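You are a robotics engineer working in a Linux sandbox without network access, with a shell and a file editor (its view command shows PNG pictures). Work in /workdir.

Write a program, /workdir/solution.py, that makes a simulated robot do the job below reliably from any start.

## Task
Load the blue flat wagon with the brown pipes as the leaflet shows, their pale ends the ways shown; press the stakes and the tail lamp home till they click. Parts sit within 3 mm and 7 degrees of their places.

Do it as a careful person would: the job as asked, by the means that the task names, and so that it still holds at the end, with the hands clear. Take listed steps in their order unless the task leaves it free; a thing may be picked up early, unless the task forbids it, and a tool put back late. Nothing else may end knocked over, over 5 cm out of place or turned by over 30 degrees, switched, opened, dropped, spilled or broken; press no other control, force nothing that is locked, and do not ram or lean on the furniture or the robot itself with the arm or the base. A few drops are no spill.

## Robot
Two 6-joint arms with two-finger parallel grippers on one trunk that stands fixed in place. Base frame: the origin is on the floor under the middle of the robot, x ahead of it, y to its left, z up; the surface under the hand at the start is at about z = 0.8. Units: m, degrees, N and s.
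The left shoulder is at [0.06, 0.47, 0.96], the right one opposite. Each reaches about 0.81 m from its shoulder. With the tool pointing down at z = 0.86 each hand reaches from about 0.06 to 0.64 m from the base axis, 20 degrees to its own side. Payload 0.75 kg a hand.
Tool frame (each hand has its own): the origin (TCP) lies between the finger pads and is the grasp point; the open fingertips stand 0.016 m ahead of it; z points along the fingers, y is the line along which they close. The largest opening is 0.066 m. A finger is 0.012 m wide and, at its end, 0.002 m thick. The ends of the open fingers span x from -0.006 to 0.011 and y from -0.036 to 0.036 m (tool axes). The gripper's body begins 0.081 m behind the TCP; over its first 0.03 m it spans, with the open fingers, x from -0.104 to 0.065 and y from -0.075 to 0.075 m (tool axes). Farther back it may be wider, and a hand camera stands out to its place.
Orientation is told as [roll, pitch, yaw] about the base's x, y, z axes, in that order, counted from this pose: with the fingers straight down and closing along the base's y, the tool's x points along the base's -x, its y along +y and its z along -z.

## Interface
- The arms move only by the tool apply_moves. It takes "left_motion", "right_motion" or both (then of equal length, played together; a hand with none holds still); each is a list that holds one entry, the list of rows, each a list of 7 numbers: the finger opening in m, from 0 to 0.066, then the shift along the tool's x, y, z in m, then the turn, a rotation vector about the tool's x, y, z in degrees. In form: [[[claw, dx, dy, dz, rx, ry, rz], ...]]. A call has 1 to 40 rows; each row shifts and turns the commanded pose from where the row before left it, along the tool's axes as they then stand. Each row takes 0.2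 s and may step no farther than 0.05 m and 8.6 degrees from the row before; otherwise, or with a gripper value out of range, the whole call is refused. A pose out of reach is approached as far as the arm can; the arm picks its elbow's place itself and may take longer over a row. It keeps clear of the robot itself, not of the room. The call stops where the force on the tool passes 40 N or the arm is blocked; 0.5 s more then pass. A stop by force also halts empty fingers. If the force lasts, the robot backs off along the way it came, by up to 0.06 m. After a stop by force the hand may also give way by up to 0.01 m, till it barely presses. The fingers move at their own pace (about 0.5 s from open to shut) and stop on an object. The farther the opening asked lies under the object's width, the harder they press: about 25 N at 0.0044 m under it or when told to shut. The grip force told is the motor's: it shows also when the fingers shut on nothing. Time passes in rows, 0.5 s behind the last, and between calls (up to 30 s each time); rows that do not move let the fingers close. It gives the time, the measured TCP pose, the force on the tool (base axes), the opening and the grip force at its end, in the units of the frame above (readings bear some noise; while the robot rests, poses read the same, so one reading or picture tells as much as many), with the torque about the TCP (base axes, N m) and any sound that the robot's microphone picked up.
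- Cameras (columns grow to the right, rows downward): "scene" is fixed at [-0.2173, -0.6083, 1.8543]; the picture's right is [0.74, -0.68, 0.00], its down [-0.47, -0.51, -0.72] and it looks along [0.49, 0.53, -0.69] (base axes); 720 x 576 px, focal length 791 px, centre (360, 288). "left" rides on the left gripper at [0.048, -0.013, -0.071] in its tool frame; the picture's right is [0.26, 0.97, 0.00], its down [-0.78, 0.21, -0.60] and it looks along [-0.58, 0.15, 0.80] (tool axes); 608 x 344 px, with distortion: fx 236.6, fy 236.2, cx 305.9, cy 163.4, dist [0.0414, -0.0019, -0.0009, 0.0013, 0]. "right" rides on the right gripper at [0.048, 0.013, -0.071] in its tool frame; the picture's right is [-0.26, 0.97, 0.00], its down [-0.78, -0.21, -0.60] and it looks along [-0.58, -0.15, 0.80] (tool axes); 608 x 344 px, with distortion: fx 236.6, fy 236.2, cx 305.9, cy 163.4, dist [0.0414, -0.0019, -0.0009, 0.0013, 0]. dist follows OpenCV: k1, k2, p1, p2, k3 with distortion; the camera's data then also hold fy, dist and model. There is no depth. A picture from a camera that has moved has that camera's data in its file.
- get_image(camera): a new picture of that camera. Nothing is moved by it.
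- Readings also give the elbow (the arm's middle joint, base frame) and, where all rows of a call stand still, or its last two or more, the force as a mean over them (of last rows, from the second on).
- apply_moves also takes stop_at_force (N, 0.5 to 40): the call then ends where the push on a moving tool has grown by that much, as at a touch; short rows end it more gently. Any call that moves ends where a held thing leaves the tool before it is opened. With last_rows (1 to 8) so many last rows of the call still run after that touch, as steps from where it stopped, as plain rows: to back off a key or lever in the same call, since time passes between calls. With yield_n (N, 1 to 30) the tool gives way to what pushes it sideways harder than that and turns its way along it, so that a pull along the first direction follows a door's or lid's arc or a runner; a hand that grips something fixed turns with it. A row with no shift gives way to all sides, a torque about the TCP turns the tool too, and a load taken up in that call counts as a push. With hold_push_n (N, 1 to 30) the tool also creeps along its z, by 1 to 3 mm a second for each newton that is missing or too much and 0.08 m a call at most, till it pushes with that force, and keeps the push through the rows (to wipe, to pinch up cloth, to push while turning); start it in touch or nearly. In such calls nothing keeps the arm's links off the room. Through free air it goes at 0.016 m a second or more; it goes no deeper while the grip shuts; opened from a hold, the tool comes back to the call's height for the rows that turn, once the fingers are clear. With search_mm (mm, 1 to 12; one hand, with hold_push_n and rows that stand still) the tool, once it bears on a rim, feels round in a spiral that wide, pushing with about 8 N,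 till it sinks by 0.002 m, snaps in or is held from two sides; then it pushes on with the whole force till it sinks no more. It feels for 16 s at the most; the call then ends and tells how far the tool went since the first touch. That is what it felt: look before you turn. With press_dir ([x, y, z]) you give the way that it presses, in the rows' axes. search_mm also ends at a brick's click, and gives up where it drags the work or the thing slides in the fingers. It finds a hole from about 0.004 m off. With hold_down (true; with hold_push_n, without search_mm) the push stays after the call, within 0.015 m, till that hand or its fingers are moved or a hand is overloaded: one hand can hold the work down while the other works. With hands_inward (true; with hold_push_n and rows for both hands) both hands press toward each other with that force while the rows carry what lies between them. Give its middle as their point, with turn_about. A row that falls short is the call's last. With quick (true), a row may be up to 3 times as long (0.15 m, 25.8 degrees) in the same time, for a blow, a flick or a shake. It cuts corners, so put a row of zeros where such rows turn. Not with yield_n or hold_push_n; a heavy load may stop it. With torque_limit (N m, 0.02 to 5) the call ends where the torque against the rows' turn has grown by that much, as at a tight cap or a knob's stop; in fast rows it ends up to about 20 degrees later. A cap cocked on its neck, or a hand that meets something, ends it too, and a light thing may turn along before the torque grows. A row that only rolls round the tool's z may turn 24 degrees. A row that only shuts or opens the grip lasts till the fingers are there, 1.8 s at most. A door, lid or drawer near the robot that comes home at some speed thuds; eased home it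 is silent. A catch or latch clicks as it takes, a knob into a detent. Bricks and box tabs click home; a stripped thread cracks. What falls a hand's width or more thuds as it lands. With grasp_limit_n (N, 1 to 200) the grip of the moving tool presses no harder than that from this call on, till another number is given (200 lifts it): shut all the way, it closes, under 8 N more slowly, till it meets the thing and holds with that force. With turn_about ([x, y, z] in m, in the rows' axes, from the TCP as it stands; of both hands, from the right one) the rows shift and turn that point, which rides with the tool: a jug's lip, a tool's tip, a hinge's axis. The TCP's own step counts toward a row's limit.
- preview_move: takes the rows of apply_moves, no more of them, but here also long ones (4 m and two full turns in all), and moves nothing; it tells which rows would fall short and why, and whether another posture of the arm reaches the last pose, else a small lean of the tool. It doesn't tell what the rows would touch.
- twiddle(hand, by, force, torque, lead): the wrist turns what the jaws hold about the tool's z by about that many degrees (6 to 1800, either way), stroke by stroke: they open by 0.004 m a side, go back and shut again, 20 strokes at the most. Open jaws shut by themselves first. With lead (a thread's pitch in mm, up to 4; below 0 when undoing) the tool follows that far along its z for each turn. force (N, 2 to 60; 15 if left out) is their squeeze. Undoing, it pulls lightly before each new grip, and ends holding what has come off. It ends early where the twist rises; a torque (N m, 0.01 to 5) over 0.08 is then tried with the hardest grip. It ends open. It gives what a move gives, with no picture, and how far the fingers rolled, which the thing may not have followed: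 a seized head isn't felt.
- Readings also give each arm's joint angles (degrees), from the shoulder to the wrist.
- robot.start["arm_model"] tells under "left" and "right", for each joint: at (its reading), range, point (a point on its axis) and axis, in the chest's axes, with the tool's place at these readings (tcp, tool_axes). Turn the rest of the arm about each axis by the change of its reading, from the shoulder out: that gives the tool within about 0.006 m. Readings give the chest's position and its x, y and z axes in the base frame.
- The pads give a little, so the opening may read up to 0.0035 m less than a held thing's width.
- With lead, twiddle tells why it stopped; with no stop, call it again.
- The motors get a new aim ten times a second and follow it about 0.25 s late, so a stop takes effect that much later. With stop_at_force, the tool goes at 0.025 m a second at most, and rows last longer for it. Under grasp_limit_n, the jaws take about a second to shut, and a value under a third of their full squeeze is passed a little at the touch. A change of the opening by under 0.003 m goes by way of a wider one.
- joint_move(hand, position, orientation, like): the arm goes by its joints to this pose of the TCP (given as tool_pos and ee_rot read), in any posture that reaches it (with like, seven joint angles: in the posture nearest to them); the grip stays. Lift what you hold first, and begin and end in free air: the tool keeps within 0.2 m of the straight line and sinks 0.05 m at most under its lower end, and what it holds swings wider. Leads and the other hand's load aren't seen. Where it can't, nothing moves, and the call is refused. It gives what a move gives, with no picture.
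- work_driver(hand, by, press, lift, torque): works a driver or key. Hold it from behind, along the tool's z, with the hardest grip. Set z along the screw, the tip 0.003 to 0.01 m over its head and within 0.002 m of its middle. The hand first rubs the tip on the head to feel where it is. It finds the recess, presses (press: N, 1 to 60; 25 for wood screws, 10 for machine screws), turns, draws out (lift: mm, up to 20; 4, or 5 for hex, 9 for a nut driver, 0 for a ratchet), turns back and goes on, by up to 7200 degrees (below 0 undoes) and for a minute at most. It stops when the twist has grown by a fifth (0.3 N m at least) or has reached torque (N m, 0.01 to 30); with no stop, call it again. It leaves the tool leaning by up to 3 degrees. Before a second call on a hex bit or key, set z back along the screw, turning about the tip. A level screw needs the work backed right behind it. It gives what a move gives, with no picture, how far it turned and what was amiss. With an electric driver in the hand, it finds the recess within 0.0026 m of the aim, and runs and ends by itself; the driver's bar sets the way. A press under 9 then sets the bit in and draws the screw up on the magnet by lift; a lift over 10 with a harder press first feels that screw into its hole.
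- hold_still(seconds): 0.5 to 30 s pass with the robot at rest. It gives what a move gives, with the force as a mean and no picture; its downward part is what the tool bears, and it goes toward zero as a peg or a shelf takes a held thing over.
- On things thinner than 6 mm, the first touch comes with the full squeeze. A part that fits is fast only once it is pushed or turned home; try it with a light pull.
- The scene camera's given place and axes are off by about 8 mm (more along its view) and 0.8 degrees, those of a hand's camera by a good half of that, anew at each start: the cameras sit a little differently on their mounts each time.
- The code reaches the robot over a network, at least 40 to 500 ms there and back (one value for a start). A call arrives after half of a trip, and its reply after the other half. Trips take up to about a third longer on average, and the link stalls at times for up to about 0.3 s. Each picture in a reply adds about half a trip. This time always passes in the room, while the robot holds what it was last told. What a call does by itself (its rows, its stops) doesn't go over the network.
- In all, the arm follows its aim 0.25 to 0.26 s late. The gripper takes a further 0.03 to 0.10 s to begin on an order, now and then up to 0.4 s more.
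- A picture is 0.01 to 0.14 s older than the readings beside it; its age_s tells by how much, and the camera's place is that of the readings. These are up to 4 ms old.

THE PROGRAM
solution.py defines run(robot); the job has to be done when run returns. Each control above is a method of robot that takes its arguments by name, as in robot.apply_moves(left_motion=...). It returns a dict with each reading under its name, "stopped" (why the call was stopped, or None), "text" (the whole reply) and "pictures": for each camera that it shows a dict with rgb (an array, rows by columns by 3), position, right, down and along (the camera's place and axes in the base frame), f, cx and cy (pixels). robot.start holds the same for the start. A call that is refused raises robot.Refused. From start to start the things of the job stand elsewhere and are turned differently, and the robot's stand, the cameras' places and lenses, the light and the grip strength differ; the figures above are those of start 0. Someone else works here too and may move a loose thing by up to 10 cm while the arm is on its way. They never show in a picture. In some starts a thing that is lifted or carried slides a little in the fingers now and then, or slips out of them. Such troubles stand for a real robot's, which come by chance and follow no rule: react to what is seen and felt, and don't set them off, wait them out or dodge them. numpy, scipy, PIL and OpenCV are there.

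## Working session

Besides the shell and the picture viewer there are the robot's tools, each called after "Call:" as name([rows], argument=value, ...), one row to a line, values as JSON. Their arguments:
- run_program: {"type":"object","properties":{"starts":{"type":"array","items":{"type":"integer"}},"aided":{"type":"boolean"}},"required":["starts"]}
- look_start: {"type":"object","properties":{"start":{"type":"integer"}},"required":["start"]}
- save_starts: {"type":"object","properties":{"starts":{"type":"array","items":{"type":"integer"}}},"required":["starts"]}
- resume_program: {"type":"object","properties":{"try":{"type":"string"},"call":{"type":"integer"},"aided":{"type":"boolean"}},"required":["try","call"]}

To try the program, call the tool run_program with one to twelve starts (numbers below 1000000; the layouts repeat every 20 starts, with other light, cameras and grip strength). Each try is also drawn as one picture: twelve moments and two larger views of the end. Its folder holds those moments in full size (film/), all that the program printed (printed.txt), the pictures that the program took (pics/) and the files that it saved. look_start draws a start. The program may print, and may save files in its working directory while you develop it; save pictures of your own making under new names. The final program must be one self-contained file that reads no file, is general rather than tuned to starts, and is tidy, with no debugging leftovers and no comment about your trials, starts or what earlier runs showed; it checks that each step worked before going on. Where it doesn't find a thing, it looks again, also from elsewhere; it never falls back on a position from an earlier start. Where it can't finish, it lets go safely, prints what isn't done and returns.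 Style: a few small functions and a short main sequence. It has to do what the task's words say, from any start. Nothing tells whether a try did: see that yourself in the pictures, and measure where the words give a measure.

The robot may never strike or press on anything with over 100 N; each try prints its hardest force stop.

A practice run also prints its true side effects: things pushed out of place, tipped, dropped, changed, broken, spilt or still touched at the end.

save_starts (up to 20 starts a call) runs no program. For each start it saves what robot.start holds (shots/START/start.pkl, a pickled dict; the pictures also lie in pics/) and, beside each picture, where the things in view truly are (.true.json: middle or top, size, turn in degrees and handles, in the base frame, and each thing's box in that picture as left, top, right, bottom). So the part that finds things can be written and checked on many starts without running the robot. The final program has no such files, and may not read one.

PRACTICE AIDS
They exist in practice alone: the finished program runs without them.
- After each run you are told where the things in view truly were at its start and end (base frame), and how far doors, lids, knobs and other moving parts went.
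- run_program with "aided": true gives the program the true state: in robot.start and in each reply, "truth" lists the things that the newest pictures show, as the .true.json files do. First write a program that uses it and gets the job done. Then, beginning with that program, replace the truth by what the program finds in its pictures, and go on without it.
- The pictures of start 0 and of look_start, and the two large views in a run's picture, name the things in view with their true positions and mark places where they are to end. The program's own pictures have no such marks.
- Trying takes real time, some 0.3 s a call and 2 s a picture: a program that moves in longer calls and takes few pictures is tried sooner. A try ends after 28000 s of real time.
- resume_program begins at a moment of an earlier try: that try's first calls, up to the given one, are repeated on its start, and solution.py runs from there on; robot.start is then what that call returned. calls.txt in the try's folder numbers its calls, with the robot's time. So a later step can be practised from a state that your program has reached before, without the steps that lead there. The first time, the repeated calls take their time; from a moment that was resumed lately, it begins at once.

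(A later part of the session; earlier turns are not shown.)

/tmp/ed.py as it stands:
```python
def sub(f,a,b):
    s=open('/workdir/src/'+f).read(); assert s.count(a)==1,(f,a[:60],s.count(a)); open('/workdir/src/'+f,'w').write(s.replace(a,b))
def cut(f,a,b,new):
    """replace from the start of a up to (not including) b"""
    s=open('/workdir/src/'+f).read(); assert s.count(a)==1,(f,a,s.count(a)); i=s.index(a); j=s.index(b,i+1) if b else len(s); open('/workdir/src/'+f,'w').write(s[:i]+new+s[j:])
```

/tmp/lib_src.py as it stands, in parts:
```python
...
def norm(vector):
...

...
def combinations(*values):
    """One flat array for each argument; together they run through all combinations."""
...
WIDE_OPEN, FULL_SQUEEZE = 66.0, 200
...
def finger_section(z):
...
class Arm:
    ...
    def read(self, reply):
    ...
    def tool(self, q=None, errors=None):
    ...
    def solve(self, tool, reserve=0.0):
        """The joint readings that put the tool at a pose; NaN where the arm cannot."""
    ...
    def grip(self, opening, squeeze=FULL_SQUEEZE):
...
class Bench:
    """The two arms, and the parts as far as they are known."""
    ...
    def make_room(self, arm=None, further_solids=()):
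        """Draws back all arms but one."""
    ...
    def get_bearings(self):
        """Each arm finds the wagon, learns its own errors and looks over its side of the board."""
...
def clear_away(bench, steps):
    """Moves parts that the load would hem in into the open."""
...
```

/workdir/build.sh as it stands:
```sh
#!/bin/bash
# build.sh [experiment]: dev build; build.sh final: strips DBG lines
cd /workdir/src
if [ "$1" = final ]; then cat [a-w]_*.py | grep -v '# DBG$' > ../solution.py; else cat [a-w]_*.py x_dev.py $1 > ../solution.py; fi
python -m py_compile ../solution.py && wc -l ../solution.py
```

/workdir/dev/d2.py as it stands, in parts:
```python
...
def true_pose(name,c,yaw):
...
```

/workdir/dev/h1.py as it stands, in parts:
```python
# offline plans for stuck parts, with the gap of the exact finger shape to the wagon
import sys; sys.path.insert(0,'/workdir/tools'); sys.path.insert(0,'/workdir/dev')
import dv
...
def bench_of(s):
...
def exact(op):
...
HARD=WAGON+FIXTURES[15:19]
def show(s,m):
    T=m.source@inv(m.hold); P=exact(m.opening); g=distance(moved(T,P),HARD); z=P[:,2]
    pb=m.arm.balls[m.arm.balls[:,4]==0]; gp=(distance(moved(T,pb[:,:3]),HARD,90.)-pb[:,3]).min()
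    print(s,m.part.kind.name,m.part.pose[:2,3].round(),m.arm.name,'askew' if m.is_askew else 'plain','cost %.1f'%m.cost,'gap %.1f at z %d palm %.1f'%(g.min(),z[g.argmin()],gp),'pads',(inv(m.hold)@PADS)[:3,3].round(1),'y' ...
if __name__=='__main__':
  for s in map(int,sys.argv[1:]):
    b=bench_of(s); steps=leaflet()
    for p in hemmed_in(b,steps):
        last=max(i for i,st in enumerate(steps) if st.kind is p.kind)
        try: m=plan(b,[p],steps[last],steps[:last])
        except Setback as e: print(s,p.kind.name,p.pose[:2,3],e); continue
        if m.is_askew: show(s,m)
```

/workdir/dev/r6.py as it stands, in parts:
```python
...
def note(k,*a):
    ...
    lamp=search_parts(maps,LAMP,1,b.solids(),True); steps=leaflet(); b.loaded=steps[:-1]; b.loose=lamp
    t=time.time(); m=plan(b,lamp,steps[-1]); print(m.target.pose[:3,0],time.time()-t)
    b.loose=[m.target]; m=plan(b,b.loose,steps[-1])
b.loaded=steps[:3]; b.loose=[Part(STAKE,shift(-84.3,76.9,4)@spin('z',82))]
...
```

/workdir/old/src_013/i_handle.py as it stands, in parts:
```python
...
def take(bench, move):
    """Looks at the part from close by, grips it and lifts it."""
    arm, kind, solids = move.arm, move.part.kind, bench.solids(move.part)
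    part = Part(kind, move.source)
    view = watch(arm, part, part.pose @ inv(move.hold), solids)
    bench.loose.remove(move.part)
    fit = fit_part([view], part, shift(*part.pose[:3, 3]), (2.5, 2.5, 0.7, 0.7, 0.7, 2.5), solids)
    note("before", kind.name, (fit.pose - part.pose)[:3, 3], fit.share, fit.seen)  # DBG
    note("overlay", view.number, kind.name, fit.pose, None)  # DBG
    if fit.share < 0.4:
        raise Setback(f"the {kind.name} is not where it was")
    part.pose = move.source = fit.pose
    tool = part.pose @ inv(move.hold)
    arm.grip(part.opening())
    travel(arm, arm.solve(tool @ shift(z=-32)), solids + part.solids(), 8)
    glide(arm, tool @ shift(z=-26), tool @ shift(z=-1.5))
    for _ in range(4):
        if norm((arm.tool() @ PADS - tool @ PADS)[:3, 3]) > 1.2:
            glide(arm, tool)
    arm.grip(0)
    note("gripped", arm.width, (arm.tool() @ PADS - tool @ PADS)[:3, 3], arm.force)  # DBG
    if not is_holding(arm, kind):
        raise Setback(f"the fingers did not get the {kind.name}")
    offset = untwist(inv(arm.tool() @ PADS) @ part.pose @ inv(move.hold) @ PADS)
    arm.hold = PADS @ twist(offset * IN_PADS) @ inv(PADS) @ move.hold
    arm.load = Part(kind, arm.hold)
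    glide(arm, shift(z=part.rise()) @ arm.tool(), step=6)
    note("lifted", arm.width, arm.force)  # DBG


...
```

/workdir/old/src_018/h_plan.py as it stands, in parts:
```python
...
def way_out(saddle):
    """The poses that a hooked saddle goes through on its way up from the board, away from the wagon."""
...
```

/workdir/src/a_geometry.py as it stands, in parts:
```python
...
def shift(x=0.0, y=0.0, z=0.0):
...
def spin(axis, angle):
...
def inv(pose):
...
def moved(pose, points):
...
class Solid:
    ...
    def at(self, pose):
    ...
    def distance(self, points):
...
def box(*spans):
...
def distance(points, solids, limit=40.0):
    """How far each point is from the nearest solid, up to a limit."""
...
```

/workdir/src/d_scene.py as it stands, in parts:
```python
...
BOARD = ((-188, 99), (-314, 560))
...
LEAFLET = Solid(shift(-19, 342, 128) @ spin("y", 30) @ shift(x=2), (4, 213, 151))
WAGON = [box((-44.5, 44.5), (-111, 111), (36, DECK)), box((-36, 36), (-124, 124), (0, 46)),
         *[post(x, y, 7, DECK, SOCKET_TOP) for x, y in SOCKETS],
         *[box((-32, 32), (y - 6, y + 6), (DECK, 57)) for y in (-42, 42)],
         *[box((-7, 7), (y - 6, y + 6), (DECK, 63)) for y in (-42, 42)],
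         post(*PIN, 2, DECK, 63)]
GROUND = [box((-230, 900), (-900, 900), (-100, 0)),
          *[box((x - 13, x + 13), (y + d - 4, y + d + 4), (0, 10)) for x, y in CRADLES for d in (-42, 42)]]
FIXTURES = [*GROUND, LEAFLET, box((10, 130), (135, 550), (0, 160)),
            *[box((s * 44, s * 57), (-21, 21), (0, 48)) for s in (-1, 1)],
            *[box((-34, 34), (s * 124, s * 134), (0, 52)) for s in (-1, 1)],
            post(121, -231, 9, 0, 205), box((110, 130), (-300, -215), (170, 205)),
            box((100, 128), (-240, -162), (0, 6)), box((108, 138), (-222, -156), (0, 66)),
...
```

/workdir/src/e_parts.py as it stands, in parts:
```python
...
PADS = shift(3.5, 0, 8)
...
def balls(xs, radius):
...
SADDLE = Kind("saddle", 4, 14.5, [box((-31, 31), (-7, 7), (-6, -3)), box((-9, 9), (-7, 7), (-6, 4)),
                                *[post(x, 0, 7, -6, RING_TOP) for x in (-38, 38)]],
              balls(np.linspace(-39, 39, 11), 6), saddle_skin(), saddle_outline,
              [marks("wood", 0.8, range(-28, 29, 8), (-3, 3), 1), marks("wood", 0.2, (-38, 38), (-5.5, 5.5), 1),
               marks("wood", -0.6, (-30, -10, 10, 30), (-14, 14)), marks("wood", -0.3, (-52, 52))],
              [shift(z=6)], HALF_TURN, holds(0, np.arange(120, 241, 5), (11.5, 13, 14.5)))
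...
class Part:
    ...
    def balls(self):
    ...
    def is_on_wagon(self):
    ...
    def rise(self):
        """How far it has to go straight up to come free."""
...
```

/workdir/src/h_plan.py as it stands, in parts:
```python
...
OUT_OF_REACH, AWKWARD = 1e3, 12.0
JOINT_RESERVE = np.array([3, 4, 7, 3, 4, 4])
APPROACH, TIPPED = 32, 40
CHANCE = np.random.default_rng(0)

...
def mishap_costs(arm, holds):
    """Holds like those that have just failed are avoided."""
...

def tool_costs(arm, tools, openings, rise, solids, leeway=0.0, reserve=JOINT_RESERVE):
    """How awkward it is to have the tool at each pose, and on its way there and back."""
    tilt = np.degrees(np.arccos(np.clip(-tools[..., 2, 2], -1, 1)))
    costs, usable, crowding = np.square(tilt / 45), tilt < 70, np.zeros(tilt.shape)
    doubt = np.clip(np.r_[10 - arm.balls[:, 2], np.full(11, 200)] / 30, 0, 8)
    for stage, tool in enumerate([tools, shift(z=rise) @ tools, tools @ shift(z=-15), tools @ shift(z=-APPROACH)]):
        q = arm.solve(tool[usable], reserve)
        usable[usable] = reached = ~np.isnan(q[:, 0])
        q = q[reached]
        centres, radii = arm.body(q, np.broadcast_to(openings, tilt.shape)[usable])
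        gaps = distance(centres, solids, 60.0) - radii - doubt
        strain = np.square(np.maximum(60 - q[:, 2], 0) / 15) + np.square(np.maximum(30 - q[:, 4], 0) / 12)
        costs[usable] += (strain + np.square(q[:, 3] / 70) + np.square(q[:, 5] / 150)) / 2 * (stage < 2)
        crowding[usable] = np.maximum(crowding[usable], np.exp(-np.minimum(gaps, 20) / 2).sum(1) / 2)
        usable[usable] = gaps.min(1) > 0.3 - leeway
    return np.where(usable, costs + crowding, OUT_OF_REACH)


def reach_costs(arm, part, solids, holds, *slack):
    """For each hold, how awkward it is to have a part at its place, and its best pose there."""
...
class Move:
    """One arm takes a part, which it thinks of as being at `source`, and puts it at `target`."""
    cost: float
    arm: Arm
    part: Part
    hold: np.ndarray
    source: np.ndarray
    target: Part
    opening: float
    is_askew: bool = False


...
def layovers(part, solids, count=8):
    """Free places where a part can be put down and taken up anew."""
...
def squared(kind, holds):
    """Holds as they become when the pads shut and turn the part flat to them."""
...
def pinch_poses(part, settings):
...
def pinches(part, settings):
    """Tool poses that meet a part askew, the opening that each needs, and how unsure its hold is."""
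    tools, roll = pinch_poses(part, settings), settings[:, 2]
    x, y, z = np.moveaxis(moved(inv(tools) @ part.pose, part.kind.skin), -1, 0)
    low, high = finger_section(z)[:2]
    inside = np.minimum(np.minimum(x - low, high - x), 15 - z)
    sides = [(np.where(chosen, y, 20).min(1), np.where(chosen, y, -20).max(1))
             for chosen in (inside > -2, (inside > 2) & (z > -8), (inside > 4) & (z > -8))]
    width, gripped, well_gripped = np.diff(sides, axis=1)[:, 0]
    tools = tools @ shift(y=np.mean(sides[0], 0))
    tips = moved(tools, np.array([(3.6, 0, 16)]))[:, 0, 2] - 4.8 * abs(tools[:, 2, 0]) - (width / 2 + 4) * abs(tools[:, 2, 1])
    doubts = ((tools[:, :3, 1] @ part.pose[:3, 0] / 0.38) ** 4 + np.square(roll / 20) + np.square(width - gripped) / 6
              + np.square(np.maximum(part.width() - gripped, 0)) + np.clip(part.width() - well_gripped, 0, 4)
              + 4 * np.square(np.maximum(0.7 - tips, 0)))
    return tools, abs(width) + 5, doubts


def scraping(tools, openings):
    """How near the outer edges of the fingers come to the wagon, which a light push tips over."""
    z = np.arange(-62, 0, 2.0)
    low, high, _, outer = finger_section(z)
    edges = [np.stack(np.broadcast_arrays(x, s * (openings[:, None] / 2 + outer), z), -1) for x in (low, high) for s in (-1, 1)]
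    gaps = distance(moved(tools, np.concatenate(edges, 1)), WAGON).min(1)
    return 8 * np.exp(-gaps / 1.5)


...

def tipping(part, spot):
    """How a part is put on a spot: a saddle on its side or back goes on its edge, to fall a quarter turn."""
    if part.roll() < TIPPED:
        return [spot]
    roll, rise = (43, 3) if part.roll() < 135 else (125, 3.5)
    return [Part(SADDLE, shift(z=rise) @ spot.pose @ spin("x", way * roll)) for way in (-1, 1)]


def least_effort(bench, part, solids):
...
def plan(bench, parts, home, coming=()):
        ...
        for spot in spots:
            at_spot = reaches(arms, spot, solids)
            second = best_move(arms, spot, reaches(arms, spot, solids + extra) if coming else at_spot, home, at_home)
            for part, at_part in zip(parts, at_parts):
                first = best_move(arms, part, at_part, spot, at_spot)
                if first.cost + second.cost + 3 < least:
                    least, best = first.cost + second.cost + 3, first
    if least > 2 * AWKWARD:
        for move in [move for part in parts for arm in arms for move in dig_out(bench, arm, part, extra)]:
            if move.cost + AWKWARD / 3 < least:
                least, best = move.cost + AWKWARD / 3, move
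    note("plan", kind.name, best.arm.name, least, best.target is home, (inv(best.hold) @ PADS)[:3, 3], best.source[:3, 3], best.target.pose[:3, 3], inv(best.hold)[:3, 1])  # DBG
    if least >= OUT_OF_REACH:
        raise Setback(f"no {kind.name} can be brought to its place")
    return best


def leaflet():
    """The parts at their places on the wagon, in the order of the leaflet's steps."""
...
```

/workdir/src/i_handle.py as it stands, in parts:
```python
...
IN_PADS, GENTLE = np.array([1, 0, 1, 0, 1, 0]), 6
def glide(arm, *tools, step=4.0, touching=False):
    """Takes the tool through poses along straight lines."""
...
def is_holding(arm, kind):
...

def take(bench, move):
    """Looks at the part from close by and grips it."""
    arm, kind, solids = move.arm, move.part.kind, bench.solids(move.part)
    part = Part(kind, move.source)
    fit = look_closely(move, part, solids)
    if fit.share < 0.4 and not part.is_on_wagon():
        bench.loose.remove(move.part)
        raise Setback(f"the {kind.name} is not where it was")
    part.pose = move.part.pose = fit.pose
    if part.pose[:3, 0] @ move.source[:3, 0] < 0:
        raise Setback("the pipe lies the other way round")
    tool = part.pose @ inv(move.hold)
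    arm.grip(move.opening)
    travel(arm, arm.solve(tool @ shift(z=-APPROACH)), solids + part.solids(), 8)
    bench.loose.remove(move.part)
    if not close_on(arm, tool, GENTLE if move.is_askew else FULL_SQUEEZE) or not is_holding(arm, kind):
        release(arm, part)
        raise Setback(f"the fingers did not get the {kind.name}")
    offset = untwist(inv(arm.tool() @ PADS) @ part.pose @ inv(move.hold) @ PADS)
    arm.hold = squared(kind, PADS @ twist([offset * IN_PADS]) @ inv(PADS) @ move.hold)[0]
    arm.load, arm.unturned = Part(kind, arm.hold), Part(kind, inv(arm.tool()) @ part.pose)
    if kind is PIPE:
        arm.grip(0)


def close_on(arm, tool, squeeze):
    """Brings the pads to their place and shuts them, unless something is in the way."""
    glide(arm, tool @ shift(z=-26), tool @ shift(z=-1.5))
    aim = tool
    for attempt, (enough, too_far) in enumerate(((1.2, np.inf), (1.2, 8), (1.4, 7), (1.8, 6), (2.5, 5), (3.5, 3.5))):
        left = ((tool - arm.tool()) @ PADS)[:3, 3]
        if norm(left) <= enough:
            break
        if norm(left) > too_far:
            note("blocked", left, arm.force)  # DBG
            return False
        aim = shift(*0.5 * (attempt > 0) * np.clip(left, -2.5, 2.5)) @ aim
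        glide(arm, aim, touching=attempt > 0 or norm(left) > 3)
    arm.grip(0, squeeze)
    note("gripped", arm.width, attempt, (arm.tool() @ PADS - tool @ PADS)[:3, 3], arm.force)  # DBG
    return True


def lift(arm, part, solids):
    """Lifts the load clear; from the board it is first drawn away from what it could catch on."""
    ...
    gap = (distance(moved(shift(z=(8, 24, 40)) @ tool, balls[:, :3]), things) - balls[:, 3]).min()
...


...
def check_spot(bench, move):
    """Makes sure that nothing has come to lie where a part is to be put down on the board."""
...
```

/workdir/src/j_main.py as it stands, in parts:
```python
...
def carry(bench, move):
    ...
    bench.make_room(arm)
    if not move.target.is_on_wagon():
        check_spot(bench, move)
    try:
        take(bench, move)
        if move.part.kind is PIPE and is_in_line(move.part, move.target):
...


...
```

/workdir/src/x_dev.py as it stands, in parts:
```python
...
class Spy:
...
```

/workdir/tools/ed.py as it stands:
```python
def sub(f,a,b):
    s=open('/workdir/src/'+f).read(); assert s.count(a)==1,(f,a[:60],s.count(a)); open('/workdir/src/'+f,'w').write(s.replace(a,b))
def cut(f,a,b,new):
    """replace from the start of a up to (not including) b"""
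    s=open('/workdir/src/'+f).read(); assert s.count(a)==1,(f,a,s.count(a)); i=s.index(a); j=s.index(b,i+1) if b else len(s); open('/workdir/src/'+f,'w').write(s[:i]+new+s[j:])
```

View /tmp/a.png

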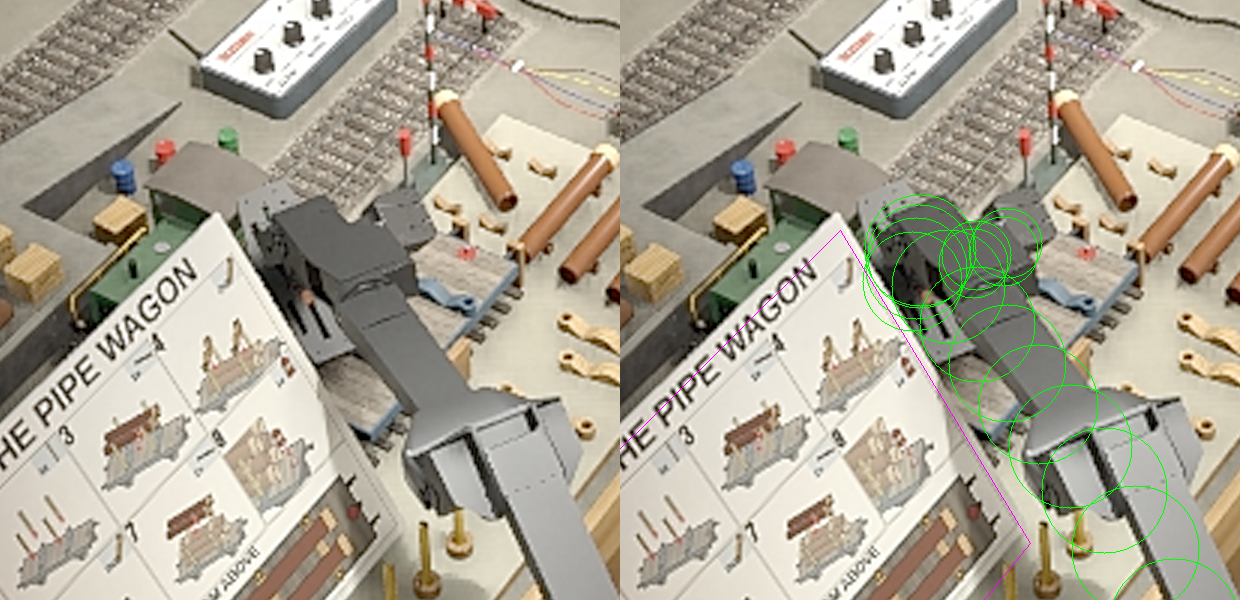

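```bash
cd /workdir; sed -n 136,185p src/e_parts.py; cat > /tmp/e.py <<'E'
import sys; sys.path.insert(0,'/workdir/tools')
from ed import *
sub('d_scene.py','''FIXTURES = [*GROUND, LEAFLET, box((10, 130), (135, 550), (0, 160)),
            *[box((s * 44, s * 57), (-21, 21), (0, 48)) for s in (-1, 1)],
            *[box((-34, 34), (s * 124, s * 134), (0, 52)) for s in (-1, 1)],
''','''CHOCKS = [*[box((s * 44, s * 57), (-21, 21), (0, 48)) for s in (-1, 1)],
          *[box((-34, 34), (s * 124, s * 134), (0, 52)) for s in (-1, 1)]]
FIXTURES = [*GROUND, LEAFLET, box((10, 130), (135, 550), (0, 160)), *CHOCKS,
''')
sub('h_plan.py','''    is_askew: bool = False
''','''    manner: str = PLAIN
''')
sub('h_plan.py','''APPROACH, TIPPED = 32, 40
''','''APPROACH, TIPPED, NEARLY_SHUT = 32, 40, 0.3
PLAIN, ASKEW, TOWED = "plain", "askew", "towed"
''')
cut('h_plan.py','def scraping(','def tipping(','''def tight_costs(arm, tools, openings, part, solids):
    """Tool costs where room is short: board and leaflet may be grazed, but a light push tips the wagon."""
    z = np.arange(-62, 0, 2.0)
    low, high, _, outer = finger_section(z)
    half = np.broadcast_to(openings, len(tools))[:, None] / 2 + outer
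    edges = [np.stack(np.broadcast_arrays(x, s * half, z), -1) for x in (low, high) for s in (-1, 1)]
    gaps = distance(moved(tools, np.concatenate(edges, 1)), WAGON + CHOCKS).min(1)
    grazed = {GROUND[0]: GROUND[0].at(shift(z=-4)), LEAFLET: LEAFLET.at(shift(y=7))}
    solids = [grazed.get(solid, solid) for solid in solids]
    return 8 * np.exp(-gaps / 1.5) + tool_costs(arm, tools, openings, part.rise(), solids, 9)


def best_pinches(arm, part, solids, count=6000, spreads=(6, 5, 4, 3, 2, 1.5, 1, 0)):
    """Costs, holds and openings of good pinches, found by trying many and varying the best."""
    kind = part.kind
    settings = (0, 0, 0, 0, 13.5) + (kind.skin[:, 0].max(), 180, 36, 60, 5) * CHANCE.uniform(-1, 1, (100 * count, 5))
    tools = pinch_poses(part, settings)
    usable = (abs(tools[:, :3, 1] @ part.pose[:3, 0]) < 0.7) & ~np.isnan(arm.solve(tools, JOINT_RESERVE)[:, 0])
    if not usable.any():
        return np.array([OUT_OF_REACH]), kind.holds[:1], [WIDE_OPEN]
    settings = settings[usable][:4 * count]
    settings = settings[np.argsort(pinches(part, settings)[2])[:count]]
    for spread in spreads:
        tools, openings, doubts = pinches(part, settings)
        holds = inv(tools) @ part.pose
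        overhead = distance(moved(tools @ squared(kind, holds), kind.balls[:, :3]) + 38 * Z, solids)
        costs = doubts + np.maximum(9 - overhead, 0).sum(1) / 8 + tight_costs(arm, tools, openings, part, solids)
        best = np.argsort(costs + mishap_costs(arm, holds))[:count // 100]
        changes = spread * np.array([0.6, 1.5, 1, 1, 0.3]) * CHANCE.normal(size=(25, len(best), 5))
        settings = np.vstack([settings[best], *(settings[best] + changes)])
    note("pinch", arm.name, costs[best[0]], doubts[best[0]], settings[0], openings[best[0]], np.degrees(np.arcsin(tools[best[0], :3, 1] @ part.pose[:3, 0])), overhead[best[0]].min()) if count > 5000 else None  # DBG
    return costs[best], holds[best], openings[best]


def dig_out(bench, part, solids, extra, is_wary=True):
    """The best move that pinches a hemmed-in or fallen part askew and puts it in the open."""
    moves, leeway = [], 3.5 if part.roll() > TIPPED else 1.5
    picks = [best_pinches(arm, part, solids) for arm in bench.arms]
    for spot in layovers(part, solids + bench.clutter, 40):
        later = least_effort(bench, spot, solids + extra) + abs(spot.pose[1, 3]) / 300
        for (arm, (costs, holds, openings)), target in itertools.product(zip(bench.arms, picks), tipping(part, spot)):
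            totals = costs + later + reach_costs(arm, target, solids, squared(part.kind, holds), leeway)[0]
            totals += is_wary * mishap_costs(arm, holds)
            best = totals.argmin()
            moves.append(Move(totals[best], arm, part, holds[best], part.pose, target, openings[best], ASKEW))
    return min(moves, key=lambda move: move.cost, default=None)


def tow_away(bench, part, solids, extra):
    """The best move that draws a saddle by one of its eyes to where it can be pinched."""
    end, way = CHANCE.choice((-1, 1), (2, 6000))
    heading, roll, lean = CHANCE.uniform((-180, -35, 20), (180, 35, 50), (6000, 3)).T
    settings = np.c_[38 * end, heading, roll, way * lean, np.full(6000, 16)]
    hooks = shift(z=1) @ pinch_poses(part, settings) @ shift(x=3.2 * way)
    moves = []
    for arm in bench.arms:
        costs = tight_costs(arm, hooks, NEARLY_SHUT, part, solids) + mishap_costs(arm, inv(hooks) @ part.pose)
        best = np.argsort(costs + np.square(roll / 25))[:400]
        for length, angle in itertools.product((9, 18, 32, 50) * bool(costs.min() < AWKWARD), range(0, 360, 30)):
            step = shift(*length * spin("z", angle)[:3, 0])
            spot, eyes = Part(SADDLE, step @ part.pose), moved(step @ part.pose, np.outer(38 * end[best], X))[:, 0]
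            centres = np.linspace(part.balls(), spot.balls(), 4)[1:, :, :3]
            if distance(centres, solids[1:]).min() < 6 or not BOARD[0][0] + 12 < spot.pose[0, 3] < BOARD[0][1] - 12:
                continue
            totals = (costs[best] + np.square(roll[best] / 25) + OUT_OF_REACH * (np.maximum(eyes, eyes - step[0, 3]) > BOARD[0][1] - 4)
                      + tight_costs(arm, step @ hooks[best], NEARLY_SHUT, part, solids)) / 2 + length / 40
            if totals.min() < AWKWARD:
                later = min(best_pinches(other, spot, solids, 1000, (6, 3, 0))[0].min() for other in bench.arms)
                hold = inv(hooks[best[totals.argmin()]]) @ part.pose
                moves.append((totals.min() + later, Move(totals.min(), arm, part, hold, part.pose, spot, NEARLY_SHUT, TOWED)))
    if not moves:
        return None
    move = min(moves, key=lambda pair: pair[0])[1]
    later = dig_out(bench, move.target, solids, extra, False)
    note("tow", move.arm.name, len(moves), move.cost, later.cost if later else None, (move.target.pose - part.pose)[:2, 3])  # DBG
    move.cost += 2 + (later.cost if later else OUT_OF_REACH)
    return move


''')
sub('h_plan.py','''              + 4 * np.square(np.maximum(0.7 - tips, 0)))
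''','''              + 4 * np.square(np.maximum(0.7 - tips, 0))
              + (part.roll() > TIPPED) * np.square(np.maximum(15.5 - depth, 0))
              + (part.kind is not SADDLE) * np.square(np.maximum(depth - 14.5, 0)))
''')
sub('h_plan.py','''tools, roll = pinch_poses(part, settings), settings[:, 2]''','''tools, roll, depth = pinch_poses(part, settings), settings[:, 2], settings[:, 4]''')
sub('h_plan.py','''        for move in [move for part in parts for arm in arms for move in dig_out(bench, arm, part, extra)]:
            if move.cost + AWKWARD / 3 < least:
                least, best = move.cost + AWKWARD / 3, move
''','''        for part, way_out in itertools.product(parts, (dig_out, tow_away)):
            if way_out is dig_out or kind is SADDLE and part.roll() < TIPPED and not part.is_on_wagon() and least > 13:
                move = way_out(bench, part, bench.solids(part), extra)
                if move and move.cost + AWKWARD / 3 < least:
                    least, best = move.cost + AWKWARD / 3, move
''')
sub('h_plan.py','note("plan", kind.name, best.arm.name,','note("plan", kind.name, best.arm.name, best.manner,')
sub('i_handle.py','GENTLE if move.is_askew else','GENTLE if move.manner is ASKEW else')
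sub('i_handle.py','''def take(bench, move):
    """Looks at the part from close by and grips it."""
''','''def approach(bench, move):
    """Looks at the part from close by and goes up to it; returns the part as seen and the tool's pose at it."""
''')
sub('i_handle.py','''    bench.loose.remove(move.part)
    if not close_on''','''    bench.loose.remove(move.part)
    return part, tool


def tow(bench, move):
    """Sets the fingertips into a saddle's eye and draws it over the board."""
    arm, (part, tool) = move.arm, approach(bench, move)
    step = shift(*(move.target.pose - part.pose)[:2, 3])
    if come_to(arm, shift(z=8) @ tool):
        glide(arm, tool, step=1.5, touching=True)
        note("hooked", (arm.tool() - tool)[:3, 3], arm.force)  # DBG
        glide(arm, step @ tool, step=1.5, touching=True)
        note("towed", (arm.tool() - step @ tool)[:3, 3], arm.force)  # DBG
    glide(arm, shift(z=8) @ arm.tool(), shift(z=8) @ arm.tool() @ shift(z=-APPROACH), step=3, touching=True)
    arm.failed_holds.append(move.hold)


def take(bench, move):
    """Grips a part and notes how it sits in the fingers."""
    arm, kind, (part, tool) = move.arm, move.part.kind, approach(bench, move)
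    if come_to(arm, tool):
        arm.grip(0, GENTLE if move.manner is ASKEW else FULL_SQUEEZE)
        note("gripped", arm.width, (arm.tool() @ PADS - tool @ PADS)[:3, 3], arm.force)  # DBG
    if not close_on''')
sub('i_handle.py','''    if not close_on(arm, tool, GENTLE if move.manner is ASKEW else FULL_SQUEEZE) or not is_holding(arm, kind):''','''    if not is_holding(arm, kind):''')
sub('i_handle.py','''def close_on(arm, tool, squeeze):
    """Brings the pads to their place and shuts them, unless something is in the way."""
    glide(arm, tool @ shift(z=-26), tool @ shift(z=-1.5))''','''def come_to(arm, tool):
    """Brings the pads exactly to their place, unless something is in the way."""
    glide(arm, tool @ shift(z=-26), tool @ shift(z=-1.5))''')
sub('i_handle.py','''    arm.grip(0, squeeze)
    note("gripped", arm.width, attempt, (arm.tool() @ PADS - tool @ PADS)[:3, 3], arm.force)  # DBG
''','''    note("came", attempt, left)  # DBG
''')
sub('j_main.py','''    if not move.target.is_on_wagon():
        check_spot(bench, move)
    try:
''','''    if move.manner is TOWED:
        return tow(bench, move)
    if not move.target.is_on_wagon():
        check_spot(bench, move)
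    try:
''')
E
python /tmp/e.py; grep -n "class Solid" -B2 -A9 src/a_geometry.py
sed -i "s/'askew' if m.is_askew else 'plain'/m.manner/; s/if m.is_askew: show/if m.manner!='plain': show/; s/^HARD=.*/HARD=WAGON+CHOCKS/" dev/h1.py
python - <<'E'
s=open('/workdir/dev/h1.py').read()
s=s.replace("    return b\n","    for c,yaw in {16:[((64.6,9.5,6),108.6)],36:[((60.4,22.5,6),100.4)]}.get(s,[]): b.loose.append(Part(SADDLE,true_pose('saddle',c,yaw)))\n    return b\n").replace("        try: m=plan","        t=time.time()\n        try: m=plan").replace("show(s,m)\n","print(round(time.time()-t),end='s '); show(s,m)\n")
s=s.replace("if __name__=='__main__':\n","if __name__=='__main__':\n  dv.note=lambda k,*a: print('   tow',a) if k=='tow' else None\n")
open('/workdir/dev/h1.py','w').write(s)
E
(python dev/h1.py 0 1 6 7 8 9 > /tmp/a.txt 2>&1 & python dev/h1.py 10 12 13 14 16 36 19 > /tmp/b.txt 2>&1; wait); cat /tmp/a.txt /tmp/b.txt | cut -c1-170
```

```text
            [shift(z=12) @ UPRIGHT, shift(z=7)], ROLLS,
            np.vstack([holds(-1, np.arange(34, 147, 7), (8, 10.5)), holds(-1, (34, 41, 48, 132, 139, 146), 13)]))
KINDS = (STAKE, PIPE, SADDLE, LAMP)
REVERSED = shift(x=-13) @ spin("z", 180)  # a pipe the other way round, its brown part in the same place


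@dataclass(eq=False)
class Part:
    kind: Kind
    pose: np.ndarray

    def solids(self):
        return [solid.at(self.pose) for solid in self.kind.solids]

    def balls(self):
        return np.c_[moved(self.pose, self.kind.balls[:, :3]), self.kind.balls[:, 3]]

    def is_on_wagon(self):
        x, y, z = self.pose[:3, 3]
        return abs(x) < 50 and abs(y) < 125 and z > DECK

    def is_standing(self):
        return abs(self.pose[2, 0]) > 0.7

    def roll(self):
        """How far a saddle is rolled over from upright."""
        return np.degrees(np.arctan2(abs(self.pose[2, 1]), self.pose[2, 2])) * (self.kind is SADDLE)

    def width(self):
        return 12 if 45 < self.roll() < 135 else self.kind.width

    def rise(self):
        """How far it has to go straight up to come free."""
        between_stakes = self.is_on_wagon() and self.kind in (PIPE, SADDLE)
        return max(24.0, between_stakes * (STAKE_TOP + 18 - self.pose[2, 3]))

    def opening(self):
        return self.width() + (6 if self.is_on_wagon() or self.kind is SADDLE or self.pose[0, 3] > 80 else 9)

    def edges(self, view, solids, frame):
        """Its outline as a view shows it, in the axes of a frame, and the share that is not hidden."""
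        edges = self.kind.outline((inv(self.pose) @ view.pose)[:3, 3])
        if self.kind is SADDLE and self.is_on_wagon() and self.pose[2, 3] < STAKE_TOP:
            edges[:, 9:] = np.sign(edges[:, 9:10]) * LIGHT
        seen = view.sees(moved(self.pose, edges[:, :3]), solids + self.solids())
        edges, inside = edges[seen], inv(frame) @ self.pose
        edges[:, :3] = moved(inside, edges[:, :3])
        edges[:, 3:9] = (edges[:, 3:9].reshape(-1, 3) @ inside[:3, :3].T).reshape(-1, 6)
        return edges, seen.mean()

80-
81-
82:class Solid:
83-    """A box, or a cylinder about its z axis."""
84-
85-    def __init__(self, pose, half, is_round=False):
86-        self.pose, self.half, self.is_round = pose, np.array(half, float), is_round
87-        self.extent = np.abs(pose[:3, :3]) @ self.half
88-
89-    def at(self, pose):
90-        return Solid(pose @ self.pose, self.half, self.is_round)
91-
   tow ('left', 12, np.float64(11.224972639657869), np.float64(4.766247247069809), array([ 0., 50.]))
28s 0 saddle [76. 17.] left towed cost 18.0 gap 0.9 at z -36 palm 13.2 pads [-37.7  -0.2   9.6] y [-0.83  0.55  0.04] op 0 to [76. 67.]
   tow ('right', 10, np.float64(10.645902557218038), np.float64(13.456529091236773), array([ 7.79, -4.5 ]))
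41s 0 saddle [ 52. -84.] right towed cost 26.1 gap -0.6 at z -10 palm 42.2 pads [-40.9   3.2   8.5] y [-0.6   0.63 -0.5 ] op 0 to [ 60. -88.]
14s 1 saddle [ 86. -45.] left askew cost 13.1 gap 2.3 at z -42 palm 6.4 pads [-41.2  -3.4   7.1] y [-0.42  0.88  0.24] op 22 to [-142. -106.]
15s 6 saddle [ 73. -78.] right askew cost 20.1 gap 3.3 at z -52 palm 4.9 pads [-42.6   4.2   7.2] y [-0.3  -0.84  0.46] op 21 to [-142. -120.]
10s 7 saddle [85. -6.] left askew cost 6.1 gap 2.8 at z -50 palm 15.4 pads [42.1  0.6  6.8] y [-0.04 -0.98  0.2 ] op 21 to [-142. -120.]
8s 8 saddle [-63.  64.] left askew cost 3.2 gap 4.3 at z -30 palm 37.9 pads [-40.7   0.4   7.7] y [0.25 0.96 0.12] op 21 to [-142.  -64.]
6s 8 saddle [86. -5.] left askew cost 6.9 gap 3.3 at z -44 palm 3.3 pads [38.4 -0.6  7.7] y [-0.07  0.99  0.12] op 21 to [-142.  -64.]
15s 9 saddle [-56. -83.] right askew cost 5.2 gap 3.6 at z -18 palm 45.9 pads [-39.4   1.1   6.7] y [ 0.    0.96 -0.26] op 21 to [-170.   62.]
12s 10 saddle [77. -5.] left askew cost 5.2 gap 3.5 at z -48 palm 20.5 pads [42.2  0.7  7.2] y [ 0.01 -0.99  0.14] op 21 to [-86.  62.]
12s 12 saddle [  85. -101.] right askew cost 17.1 gap 1.8 at z -56 palm 7.3 pads [ 7.5 -2.3  8.1] y [ 0.31 -0.87 -0.37] op 24 to [-142. -106.]
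16s 13 pipe [ 93. -52.] left askew cost 18.7 gap 0.8 at z -62 palm -0.4 pads [76.2  2.3  6.9] y [-0.15 -0.87  0.47] op 29 to [-170.  420.]
13s 14 saddle [ 73. -93.] left askew cost 6.6 gap 3.5 at z -42 palm 6.6 pads [-39.3  -0.4   8.8] y [ 0.16 -0.99 -0.01] op 20 to [-142. -106.]
14s 16 saddle [65. 10.] left askew cost 23.3 gap 0.1 at z -28 palm 13.3 pads [-40.6  -3.5   6.3] y [ 0.52 -0.82 -0.23] op 22 to [-142.   20.]
14s 36 saddle [60. 22.] left askew cost 53.7 gap -2.6 at z -20 palm 25.2 pads [-40.6  -6.1   9.3] y [ 0.71 -0.69 -0.14] op 22 to [-142.   20.]
16s 19 saddle [ 72. -70.] right askew cost 8.3 gap 3.7 at z -42 palm 22.0 pads [-40.7   1.1   6.3] y [-0.12 -0.97  0.2 ] op 21 to [-100.  -92.]
```

```bash
cd /workdir; cat > dev/h5.py <<'E'
import sys; sys.path.insert(0,'/workdir/dev')
from h1 import *
for s,xy in ((0,(76,17)),(0,(52,-84)),(16,(65,10)),(36,(60,22))):
    b=bench_of(s); p=min(b.loose,key=lambda p:norm(p.pose[:2,3]-xy)); solids=b.solids(p)
    print(s,'eyes',moved(p.pose,np.outer((-38,38),X))[:,:2].round().tolist(),'gap',distance(p.balls()[:,:3],solids[1:]).min().round(1))
    n=40000; end,way=CHANCE.choice((-1,1),(2,n)); h,r,l=CHANCE.uniform((-180,-35,20),(180,35,55),(n,3)).T
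    S=np.c_[38*end,h,r,way*l,np.full(n,16)]; H=shift(z=1)@pinch_poses(p,S)@shift(x=3.2*way)
    for a in b.arms:
        c=tight_costs(a,H,.3,p,solids)
        for e in(-1,1):
            i=np.where(end==e,c,2e3).argmin()
            if c[i]<100: print('  ',a.name,'cost %.1f'%c[i],S[i].round(),'z',H[i][:3,2],'gap %.1f'%distance(moved(H[i],exact(.3)),HARD).min(),'q',a.solve(H[i]).round())
E
python dev/h5.py
```

```text
0 eyes [[94.0, -17.0], [58.0, 51.0]] gap 15.2
   left cost 2.5 [-38. -92.  14. -21.  16.] z [ 0.21 -0.36 -0.91] gap 6.0 q [ 34.  56.  46.  13.  57. -67.]
0 eyes [[53.0, -122.0], [51.0, -46.0]] gap 14.6
   right cost 6.5 [-38. 135. -30. -30.  16.] z [-0.05  0.66 -0.75] gap 2.3 q [  32.   59.   46.   42.   61. -128.]
16 eyes [[77.0, -27.0], [52.0, 46.0]] gap 4.2
   left cost 8.5 [-38. -99.   4. -22.  16.] z [ 0.   -0.38 -0.92] gap -0.0 q [ 35.  51.  54.  21.  63. -72.]
   right cost 38.0 [-38.  29.  28. -27.  16.] z [ 0.2   0.59 -0.78] gap -1.4 q [45. 63. 36. 22. 48. 13.]
36 eyes [[67.0, -15.0], [54.0, 60.0]] gap 3.7
```

```bash
cd /workdir; cat > /tmp/e.py <<'E'
import sys; sys.path.insert(0,'/workdir/tools')
from ed import *
cut('h_plan.py','def tow_away(','def tipping(','''def hooks(arm, part, solids, count=60000):
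    """Costs and tool poses of good ways to set a corner of the fingertips into a saddle's eye."""
    end, way = CHANCE.choice((-1, 1), (2, count))
    heading, roll, lean = CHANCE.uniform((-180, -35, 16), (180, 35, 50), (count, 3)).T
    settings = np.c_[38 * end, heading, roll, way * lean, np.full(count, 16)]
    tools = shift(z=1) @ pinch_poses(part, settings) @ shift(x=3.2 * way)
    doubts = np.square(roll / 30) + np.square(np.maximum(24 - lean, 0) / 8) + mishap_costs(arm, inv(tools) @ part.pose)
    costs = doubts + tight_costs(arm, tools, NEARLY_SHUT, part, solids) / 2
    best = np.argsort(costs)[:300]
    return costs[best], tools[best]


def can_slide(part, spot, solids):
    centres = np.linspace(part.balls(), spot.balls(), 6)[..., :3]
    gaps = distance(centres, [solid for solid in solids if solid is not GROUND[0]]).min(1)
    return gaps.min() > min(gaps[0] - 0.5, 6) and BOARD[0][0] + 12 < spot.pose[0, 3] < BOARD[0][1] - 12


def tow_away(bench, part, solids, extra):
    """The best move that draws a saddle by one of its eyes to where it can be pinched."""
    steps = [shift(*length * spin("z", angle)[:3, 0]) for length in (9, 18, 32, 50) for angle in range(0, 360, 30)]
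    least, best = OUT_OF_REACH, None
    for arm in bench.arms:
        costs, tools = hooks(arm, part, solids)
        for step in steps if costs.min() < AWKWARD else ():
            spot, eyes = Part(SADDLE, step @ part.pose), tools[:, 0, 3] + 16 * tools[:, 0, 2] + max(step[0, 3], 0)
            totals = (costs + tight_costs(arm, step @ tools, NEARLY_SHUT, part, solids) / 2
                      + OUT_OF_REACH * (eyes > BOARD[0][1] - 4) + norm(step[:3, 3]) / 40)
            if can_slide(part, spot, solids) and totals.min() < min(least, AWKWARD):
                later = min(best_pinches(other, spot, solids, 1500, (6, 4, 2, 0))[0].min() for other in bench.arms)
                if totals.min() + later < least:
                    least, hold = totals.min() + later, inv(tools[totals.argmin()]) @ part.pose
                    best = Move(totals.min(), arm, part, hold, part.pose, spot, NEARLY_SHUT, TOWED)
    later = best and dig_out(bench, best.target, solids, extra, False)
    if later:
        note("tow", best.arm.name, least, best.cost, later.cost, (best.target.pose - part.pose)[:2, 3])  # DBG
        best.cost += later.cost
        return best
    return None


''')
E
python /tmp/e.py; sed -i "s/print('   tow',a)/print('   tow',a[0],np.round(a[1:4],1),a[4])/" dev/h1.py
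(python dev/h1.py 0 1 6  > /tmp/a.txt 2>&1 & python dev/h1.py 16 36 12 > /tmp/b.txt 2>&1; wait); cat /tmp/a.txt /tmp/b.txt | cut -c1-170
```

```text
   tow left [10.4  6.1  4.9] [ 0. 50.]
73s 0 saddle [76. 17.] left towed cost 11.0 gap 4.9 at z -38 palm 17.3 pads [-37.5  -1.    9.5] y [-0.85  0.51  0.11] op 0 to [76. 67.]
   tow right [17.5 11.5  7.6] [  9.   -15.59]
103s 0 saddle [ 52. -84.] right towed cost 19.1 gap 0.3 at z -4 palm 43.7 pads [-41.1   2.9   8.5] y [-0.57  0.66 -0.49] op 0 to [  61. -100.]
26s 1 saddle [ 86. -45.] left askew cost 13.3 gap 2.2 at z -42 palm 4.5 pads [-41.6  -3.6   6.9] y [-0.41  0.88  0.25] op 22 to [-142. -106.]
   tow right [20.   2.5 17. ] [-7.79 -4.5 ]
58s 6 saddle [ 73. -78.] right towed cost 19.4 gap 12.5 at z -38 palm 9.7 pads [-37.6   3.4   9. ] y [ 0.61  0.72 -0.34] op 0 to [ 65. -82.]
   tow left [18.1  9.8  7.7] [  9.   -15.59]
77s 16 saddle [65. 10.] left towed cost 17.5 gap -2.4 at z -24 palm 15.2 pads [-38.1   1.5   9.5] y [-0.55 -0.82  0.14] op 0 to [74. -6.]
47s 36 saddle [60. 22.] left askew cost 54.6 gap -2.9 at z -20 palm 27.2 pads [-40.4  -6.    9.4] y [ 0.73 -0.67 -0.12] op 22 to [-142.   20.]
34s 12 saddle [  85. -101.] right askew cost 16.7 gap 4.6 at z -56 palm 5.8 pads [ 8.1 -2.1  8.4] y [ 0.39 -0.85 -0.35] op 25 to [-142. -106.]
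```

```bash
cd /workdir; cat > /tmp/e.py <<'E'
import sys; sys.path.insert(0,'/workdir/tools')
from ed import *
cut('h_plan.py','def tight_costs(','def best_pinches(','''def finger_skin():
    """Points on the outer faces of the shut fingers."""
    z, share, side = combinations(np.arange(-62, 0, 2.5), np.linspace(-0.2, 1.2, 8), (-1, 1))
    low, high, inner, outer = finger_section(z)
    is_outer = abs(share - 0.5) < 0.6
    return np.c_[low + (high - low) * np.clip(share, 0, 1), side * np.where(is_outer, outer, (inner + outer) / 2), z]


def tight_costs(arm, tools, openings, part, solids):
    """Tool costs where room is short: board and leaflet may be grazed, but a light push tips the wagon."""
    grazed = {GROUND[0]: GROUND[0].at(shift(z=-4)), LEAFLET: LEAFLET.at(shift(y=7))}
    costs = tool_costs(arm, tools, openings, part.rise(), [grazed.get(solid, solid) for solid in solids], 9)
    usable, skin = costs < OUT_OF_REACH, finger_skin()
    skin = skin + np.multiply.outer(np.broadcast_to(openings, costs.shape)[usable] / 2, np.sign(skin) * Y)
    costs[usable] += 8 * np.exp(-distance(moved(tools[usable], skin), WAGON + CHOCKS, 12.0).min(1) / 1.5)
    return costs


''')
sub('h_plan.py','best.cost += later.cost\n','best.cost += later.cost + AWKWARD / 3\n')
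E
python /tmp/e.py; (python dev/h1.py 0 1 7 8 > /tmp/a.txt 2>&1 & python dev/h1.py 16 13 14 19 12 > /tmp/b.txt 2>&1; wait); cat /tmp/a.txt /tmp/b.txt | cut -c1-170
```

```text
   tow left [10.4  6.1  5.2] [ 0. 50.]
49s 0 saddle [76. 17.] left towed cost 15.4 gap 4.9 at z -38 palm 17.3 pads [-37.5  -1.    9.5] y [-0.85  0.51  0.11] op 0 to [76. 67.]
   tow right [17.8 11.4  7.7] [  9.   -15.59]
69s 0 saddle [ 52. -84.] right towed cost 23.1 gap 0.4 at z -6 palm 45.0 pads [-41.3   2.5   8.6] y [-0.55  0.69 -0.47] op 0 to [  61. -100.]
15s 1 saddle [ 86. -45.] left askew cost 13.4 gap 2.6 at z -34 palm 4.9 pads [-41.8  -3.4   7. ] y [-0.37  0.89  0.25] op 22 to [-142. -106.]
8s 7 saddle [85. -6.] left askew cost 6.4 gap 3.1 at z -50 palm 15.8 pads [42.4  0.5  6.7] y [-0.05 -0.98  0.19] op 21 to [-142. -120.]
10s 8 saddle [-63.  64.] left askew cost 3.5 gap 5.3 at z -36 palm 15.4 pads [-38.3  -0.4   7. ] y [0.25 0.94 0.22] op 22 to [-142.  -64.]
7s 8 saddle [86. -5.] left askew cost 7.2 gap 3.5 at z -44 palm 3.9 pads [38.6 -0.6  7.8] y [-0.06  0.99  0.13] op 21 to [-142.  -64.]
25s 16 saddle [65. 10.] left askew cost 22.9 gap 0.2 at z -28 palm 15.5 pads [-40.5  -3.6   6.7] y [ 0.53 -0.82 -0.21] op 22 to [-142.   20.]
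17s 13 pipe [ 93. -52.] left askew cost 20.8 gap -0.5 at z -62 palm 1.7 pads [75.4  2.1  7.3] y [-0.2  -0.86  0.48] op 30 to [-170.  420.]
17s 14 saddle [ 73. -93.] left askew cost 6.6 gap 3.3 at z -42 palm 6.9 pads [-39.2  -0.3   8.8] y [ 0.15 -0.99  0.  ] op 20 to [-142. -106.]
18s 19 saddle [ 72. -70.] right askew cost 8.2 gap 3.7 at z -18 palm 22.1 pads [-40.8   1.1   6.3] y [-0.11 -0.97  0.2 ] op 21 to [-100.  -92.]
20s 12 saddle [  85. -101.] right askew cost 17.4 gap 1.9 at z -56 palm 6.4 pads [ 7.7 -2.2  8.1] y [ 0.33 -0.87 -0.37] op 24 to [-142. -106.]
```

```bash
cd /workdir; cat > /tmp/e.py <<'E'
import sys; sys.path.insert(0,'/workdir/tools')
from ed import *
sub('h_plan.py','''def tool_costs(arm, tools, openings, rise, solids, leeway=0.0, reserve=JOINT_RESERVE):''','''def way_in(tool, is_tight=False):
    """Two poses before the one at a part; where room is short, the hand comes from above."""
    near = tool @ shift(z=-13)
    return (shift(z=20) @ near, near) if is_tight else (tool @ shift(z=-APPROACH), tool @ shift(z=-26))


def tool_costs(arm, tools, openings, rise, solids, leeway=0.0, reserve=JOINT_RESERVE, is_tight=False):''')
sub('h_plan.py','''    for stage, tool in enumerate([tools, shift(z=rise) @ tools, tools @ shift(z=-15), tools @ shift(z=-APPROACH)]):''','''    for stage, tool in enumerate([tools, shift(z=rise) @ tools, tools @ shift(z=-13), way_in(tools, is_tight)[0]]):''')
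sub('h_plan.py','''    costs = tool_costs(arm, tools, openings, part.rise(), [grazed.get(solid, solid) for solid in solids], 9)
''','''    solids = [grazed.get(solid, solid) for solid in solids]
    costs = tool_costs(arm, tools, openings, part.rise(), solids, leeway=9, is_tight=True)
''')
E
python /tmp/e.py; (python dev/h1.py 13 1 7 8 13 > /tmp/a.txt 2>&1 & python dev/h1.py 16 0 > /tmp/b.txt 2>&1; wait); cat /tmp/a.txt /tmp/b.txt | cut -c1-170
```

```text
17s 13 pipe [ 93. -52.] left askew cost 21.3 gap 0.2 at z -38 palm 0.5 pads [75.9  3.5  5.7] y [ 0.23 -0.88  0.41] op 30 to [-170.  420.]
20s 1 saddle [ 86. -45.] left askew cost 13.5 gap 2.5 at z -34 palm 5.1 pads [-41.4  -3.3   7. ] y [-0.38  0.89  0.26] op 22 to [-142. -106.]
10s 7 saddle [85. -6.] left askew cost 6.4 gap 3.8 at z -50 palm 16.8 pads [42.2  0.7  6.8] y [-0.01 -0.98  0.18] op 21 to [-142. -120.]
13s 8 saddle [-63.  64.] left askew cost 3.2 gap 4.2 at z -30 palm 36.1 pads [-40.8   0.5   7.8] y [0.27 0.96 0.11] op 21 to [-142.  -64.]
9s 8 saddle [86. -5.] left askew cost 7.0 gap 3.2 at z -42 palm 3.2 pads [38.7 -0.4  8.3] y [-0.08  0.99  0.08] op 20 to [-142.  -64.]
18s 13 pipe [ 93. -52.] left askew cost 21.7 gap -0.4 at z -62 palm 0.8 pads [74.8  2.1  7.1] y [-0.2  -0.85  0.48] op 30 to [-170.  420.]
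20s 16 saddle [65. 10.] left askew cost 22.9 gap 0.2 at z -28 palm 15.5 pads [-40.5  -3.6   6.7] y [ 0.53 -0.82 -0.21] op 22 to [-142.   20.]
   tow left [10.3  5.8  5.1] [ 0. 50.]
43s 0 saddle [76. 17.] left towed cost 15.0 gap 4.1 at z -34 palm 19.4 pads [-37.7  -0.9   9.5] y [-0.82  0.57  0.09] op 0 to [76. 67.]
   tow right [17.5 11.2  7.6] [  9.   -15.59]
61s 0 saddle [ 52. -84.] right towed cost 22.8 gap -0.0 at z -6 palm 44.9 pads [-41.1   2.5   8.7] y [-0.55  0.7  -0.45] op 0 to [  61. -100.]
```

```bash
cd /workdir; cat > /tmp/e.py <<'E'
import sys; sys.path.insert(0,'/workdir/tools')
from ed import *
cut('h_plan.py','def way_in(','def tool_costs(','')
sub('h_plan.py','reserve=JOINT_RESERVE, is_tight=False):','reserve=JOINT_RESERVE):')
sub('h_plan.py','tools @ shift(z=-13), way_in(tools, is_tight)[0]]','tools @ shift(z=-15), tools @ shift(z=-APPROACH)]')
sub('h_plan.py','''    solids = [grazed.get(solid, solid) for solid in solids]
    costs = tool_costs(arm, tools, openings, part.rise(), solids, leeway=9, is_tight=True)
''','''    costs = tool_costs(arm, tools, openings, part.rise(), [grazed.get(solid, solid) for solid in solids], 9)
''')
sub('h_plan.py','''    costs[usable] += 8 * np.exp(-distance(moved(tools[usable], skin), WAGON + CHOCKS, 12.0).min(1) / 1.5)
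''','''    for weight, things in ((10, WAGON), (4, CHOCKS)):
        costs[usable] += weight * np.exp(-distance(moved(tools[usable], skin), things, 12.0).min(1) / 1.5)
''')
cut('i_handle.py','def come_to(','def lift(','''def come_to(arm, tool):
    """Brings the pads exactly to their place, unless something is in the way."""
    glide(arm, tool @ shift(z=-26), tool @ shift(z=-1.5))
    aim = tool
    for attempt, (enough, too_far) in enumerate(((1.2, np.inf), (1.2, 7), (1.4, 6), (1.8, 5), (2.5, 4.5), (3.5, 3.5))):
        left = ((tool - arm.tool()) @ PADS)[:3, 3]
        if norm(left) <= enough:
            break
        if norm(left) > too_far:
            note("blocked", left, arm.force)  # DBG
            return False
        aim = shift(*0.5 * (attempt > 0) * np.clip(left, -2.5, 2.5)) @ aim
        glide(arm, aim, touching=attempt > 0 or norm(left) > 3)
    if norm((aim - tool)[:3, 3]) > 1.5:  # or the hand would spring past its place as the fingers shut
        glide(arm, tool, touching=True)
    note("came", attempt, left, ((tool - arm.tool()) @ PADS)[:3, 3])  # DBG
    return True


''')
E
python /tmp/e.py; cat > src/y_c.py <<'E'

def run(robot):
    robot = Spy(robot)
    bench, steps = Bench(robot), leaflet()
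    bench.get_bearings()
    bench.loose.sort(key=lambda part: norm(part.pose[:2, 3] - (70, -30)))
    global hemmed_in
    old = hemmed_in
    hemmed_in = lambda bench, steps: [p for p in old(bench, steps) if p.pose[0, 3] > 30 and p.pose[1, 3] > -160]
    clear_away(bench, steps)
    print([(p.kind.name, p.pose[:3, 3].round().tolist()) for p in hemmed_in(bench, steps)], round(robot.t))
    bench.make_room()
E
./build.sh y_c.py; (python dev/h1.py 13 13 > /tmp/a.txt 2>&1 & python dev/h1.py 16 > /tmp/b.txt 2>&1; wait); cat /tmp/a.txt /tmp/b.txt | cut -c1-170
```

```text
2047 ../solution.py
17s 13 pipe [ 93. -52.] left askew cost 20.3 gap 0.1 at z -38 palm 0.0 pads [75.7  3.4  5.6] y [ 0.23 -0.88  0.41] op 30 to [-170.  420.]
18s 13 pipe [ 93. -52.] left askew cost 23.1 gap -0.4 at z -36 palm 1.0 pads [71.3  3.4  6.9] y [ 0.23 -0.88  0.41] op 31 to [-170.  420.]
   tow left [26.8  9.9 17. ] [ 4.5  -7.79]
43s 16 saddle [65. 10.] left askew cost 23.7 gap 0.4 at z -28 palm 14.0 pads [-40.7  -3.6   6.3] y [ 0.53 -0.82 -0.22] op 22 to [-142.   20.]
```

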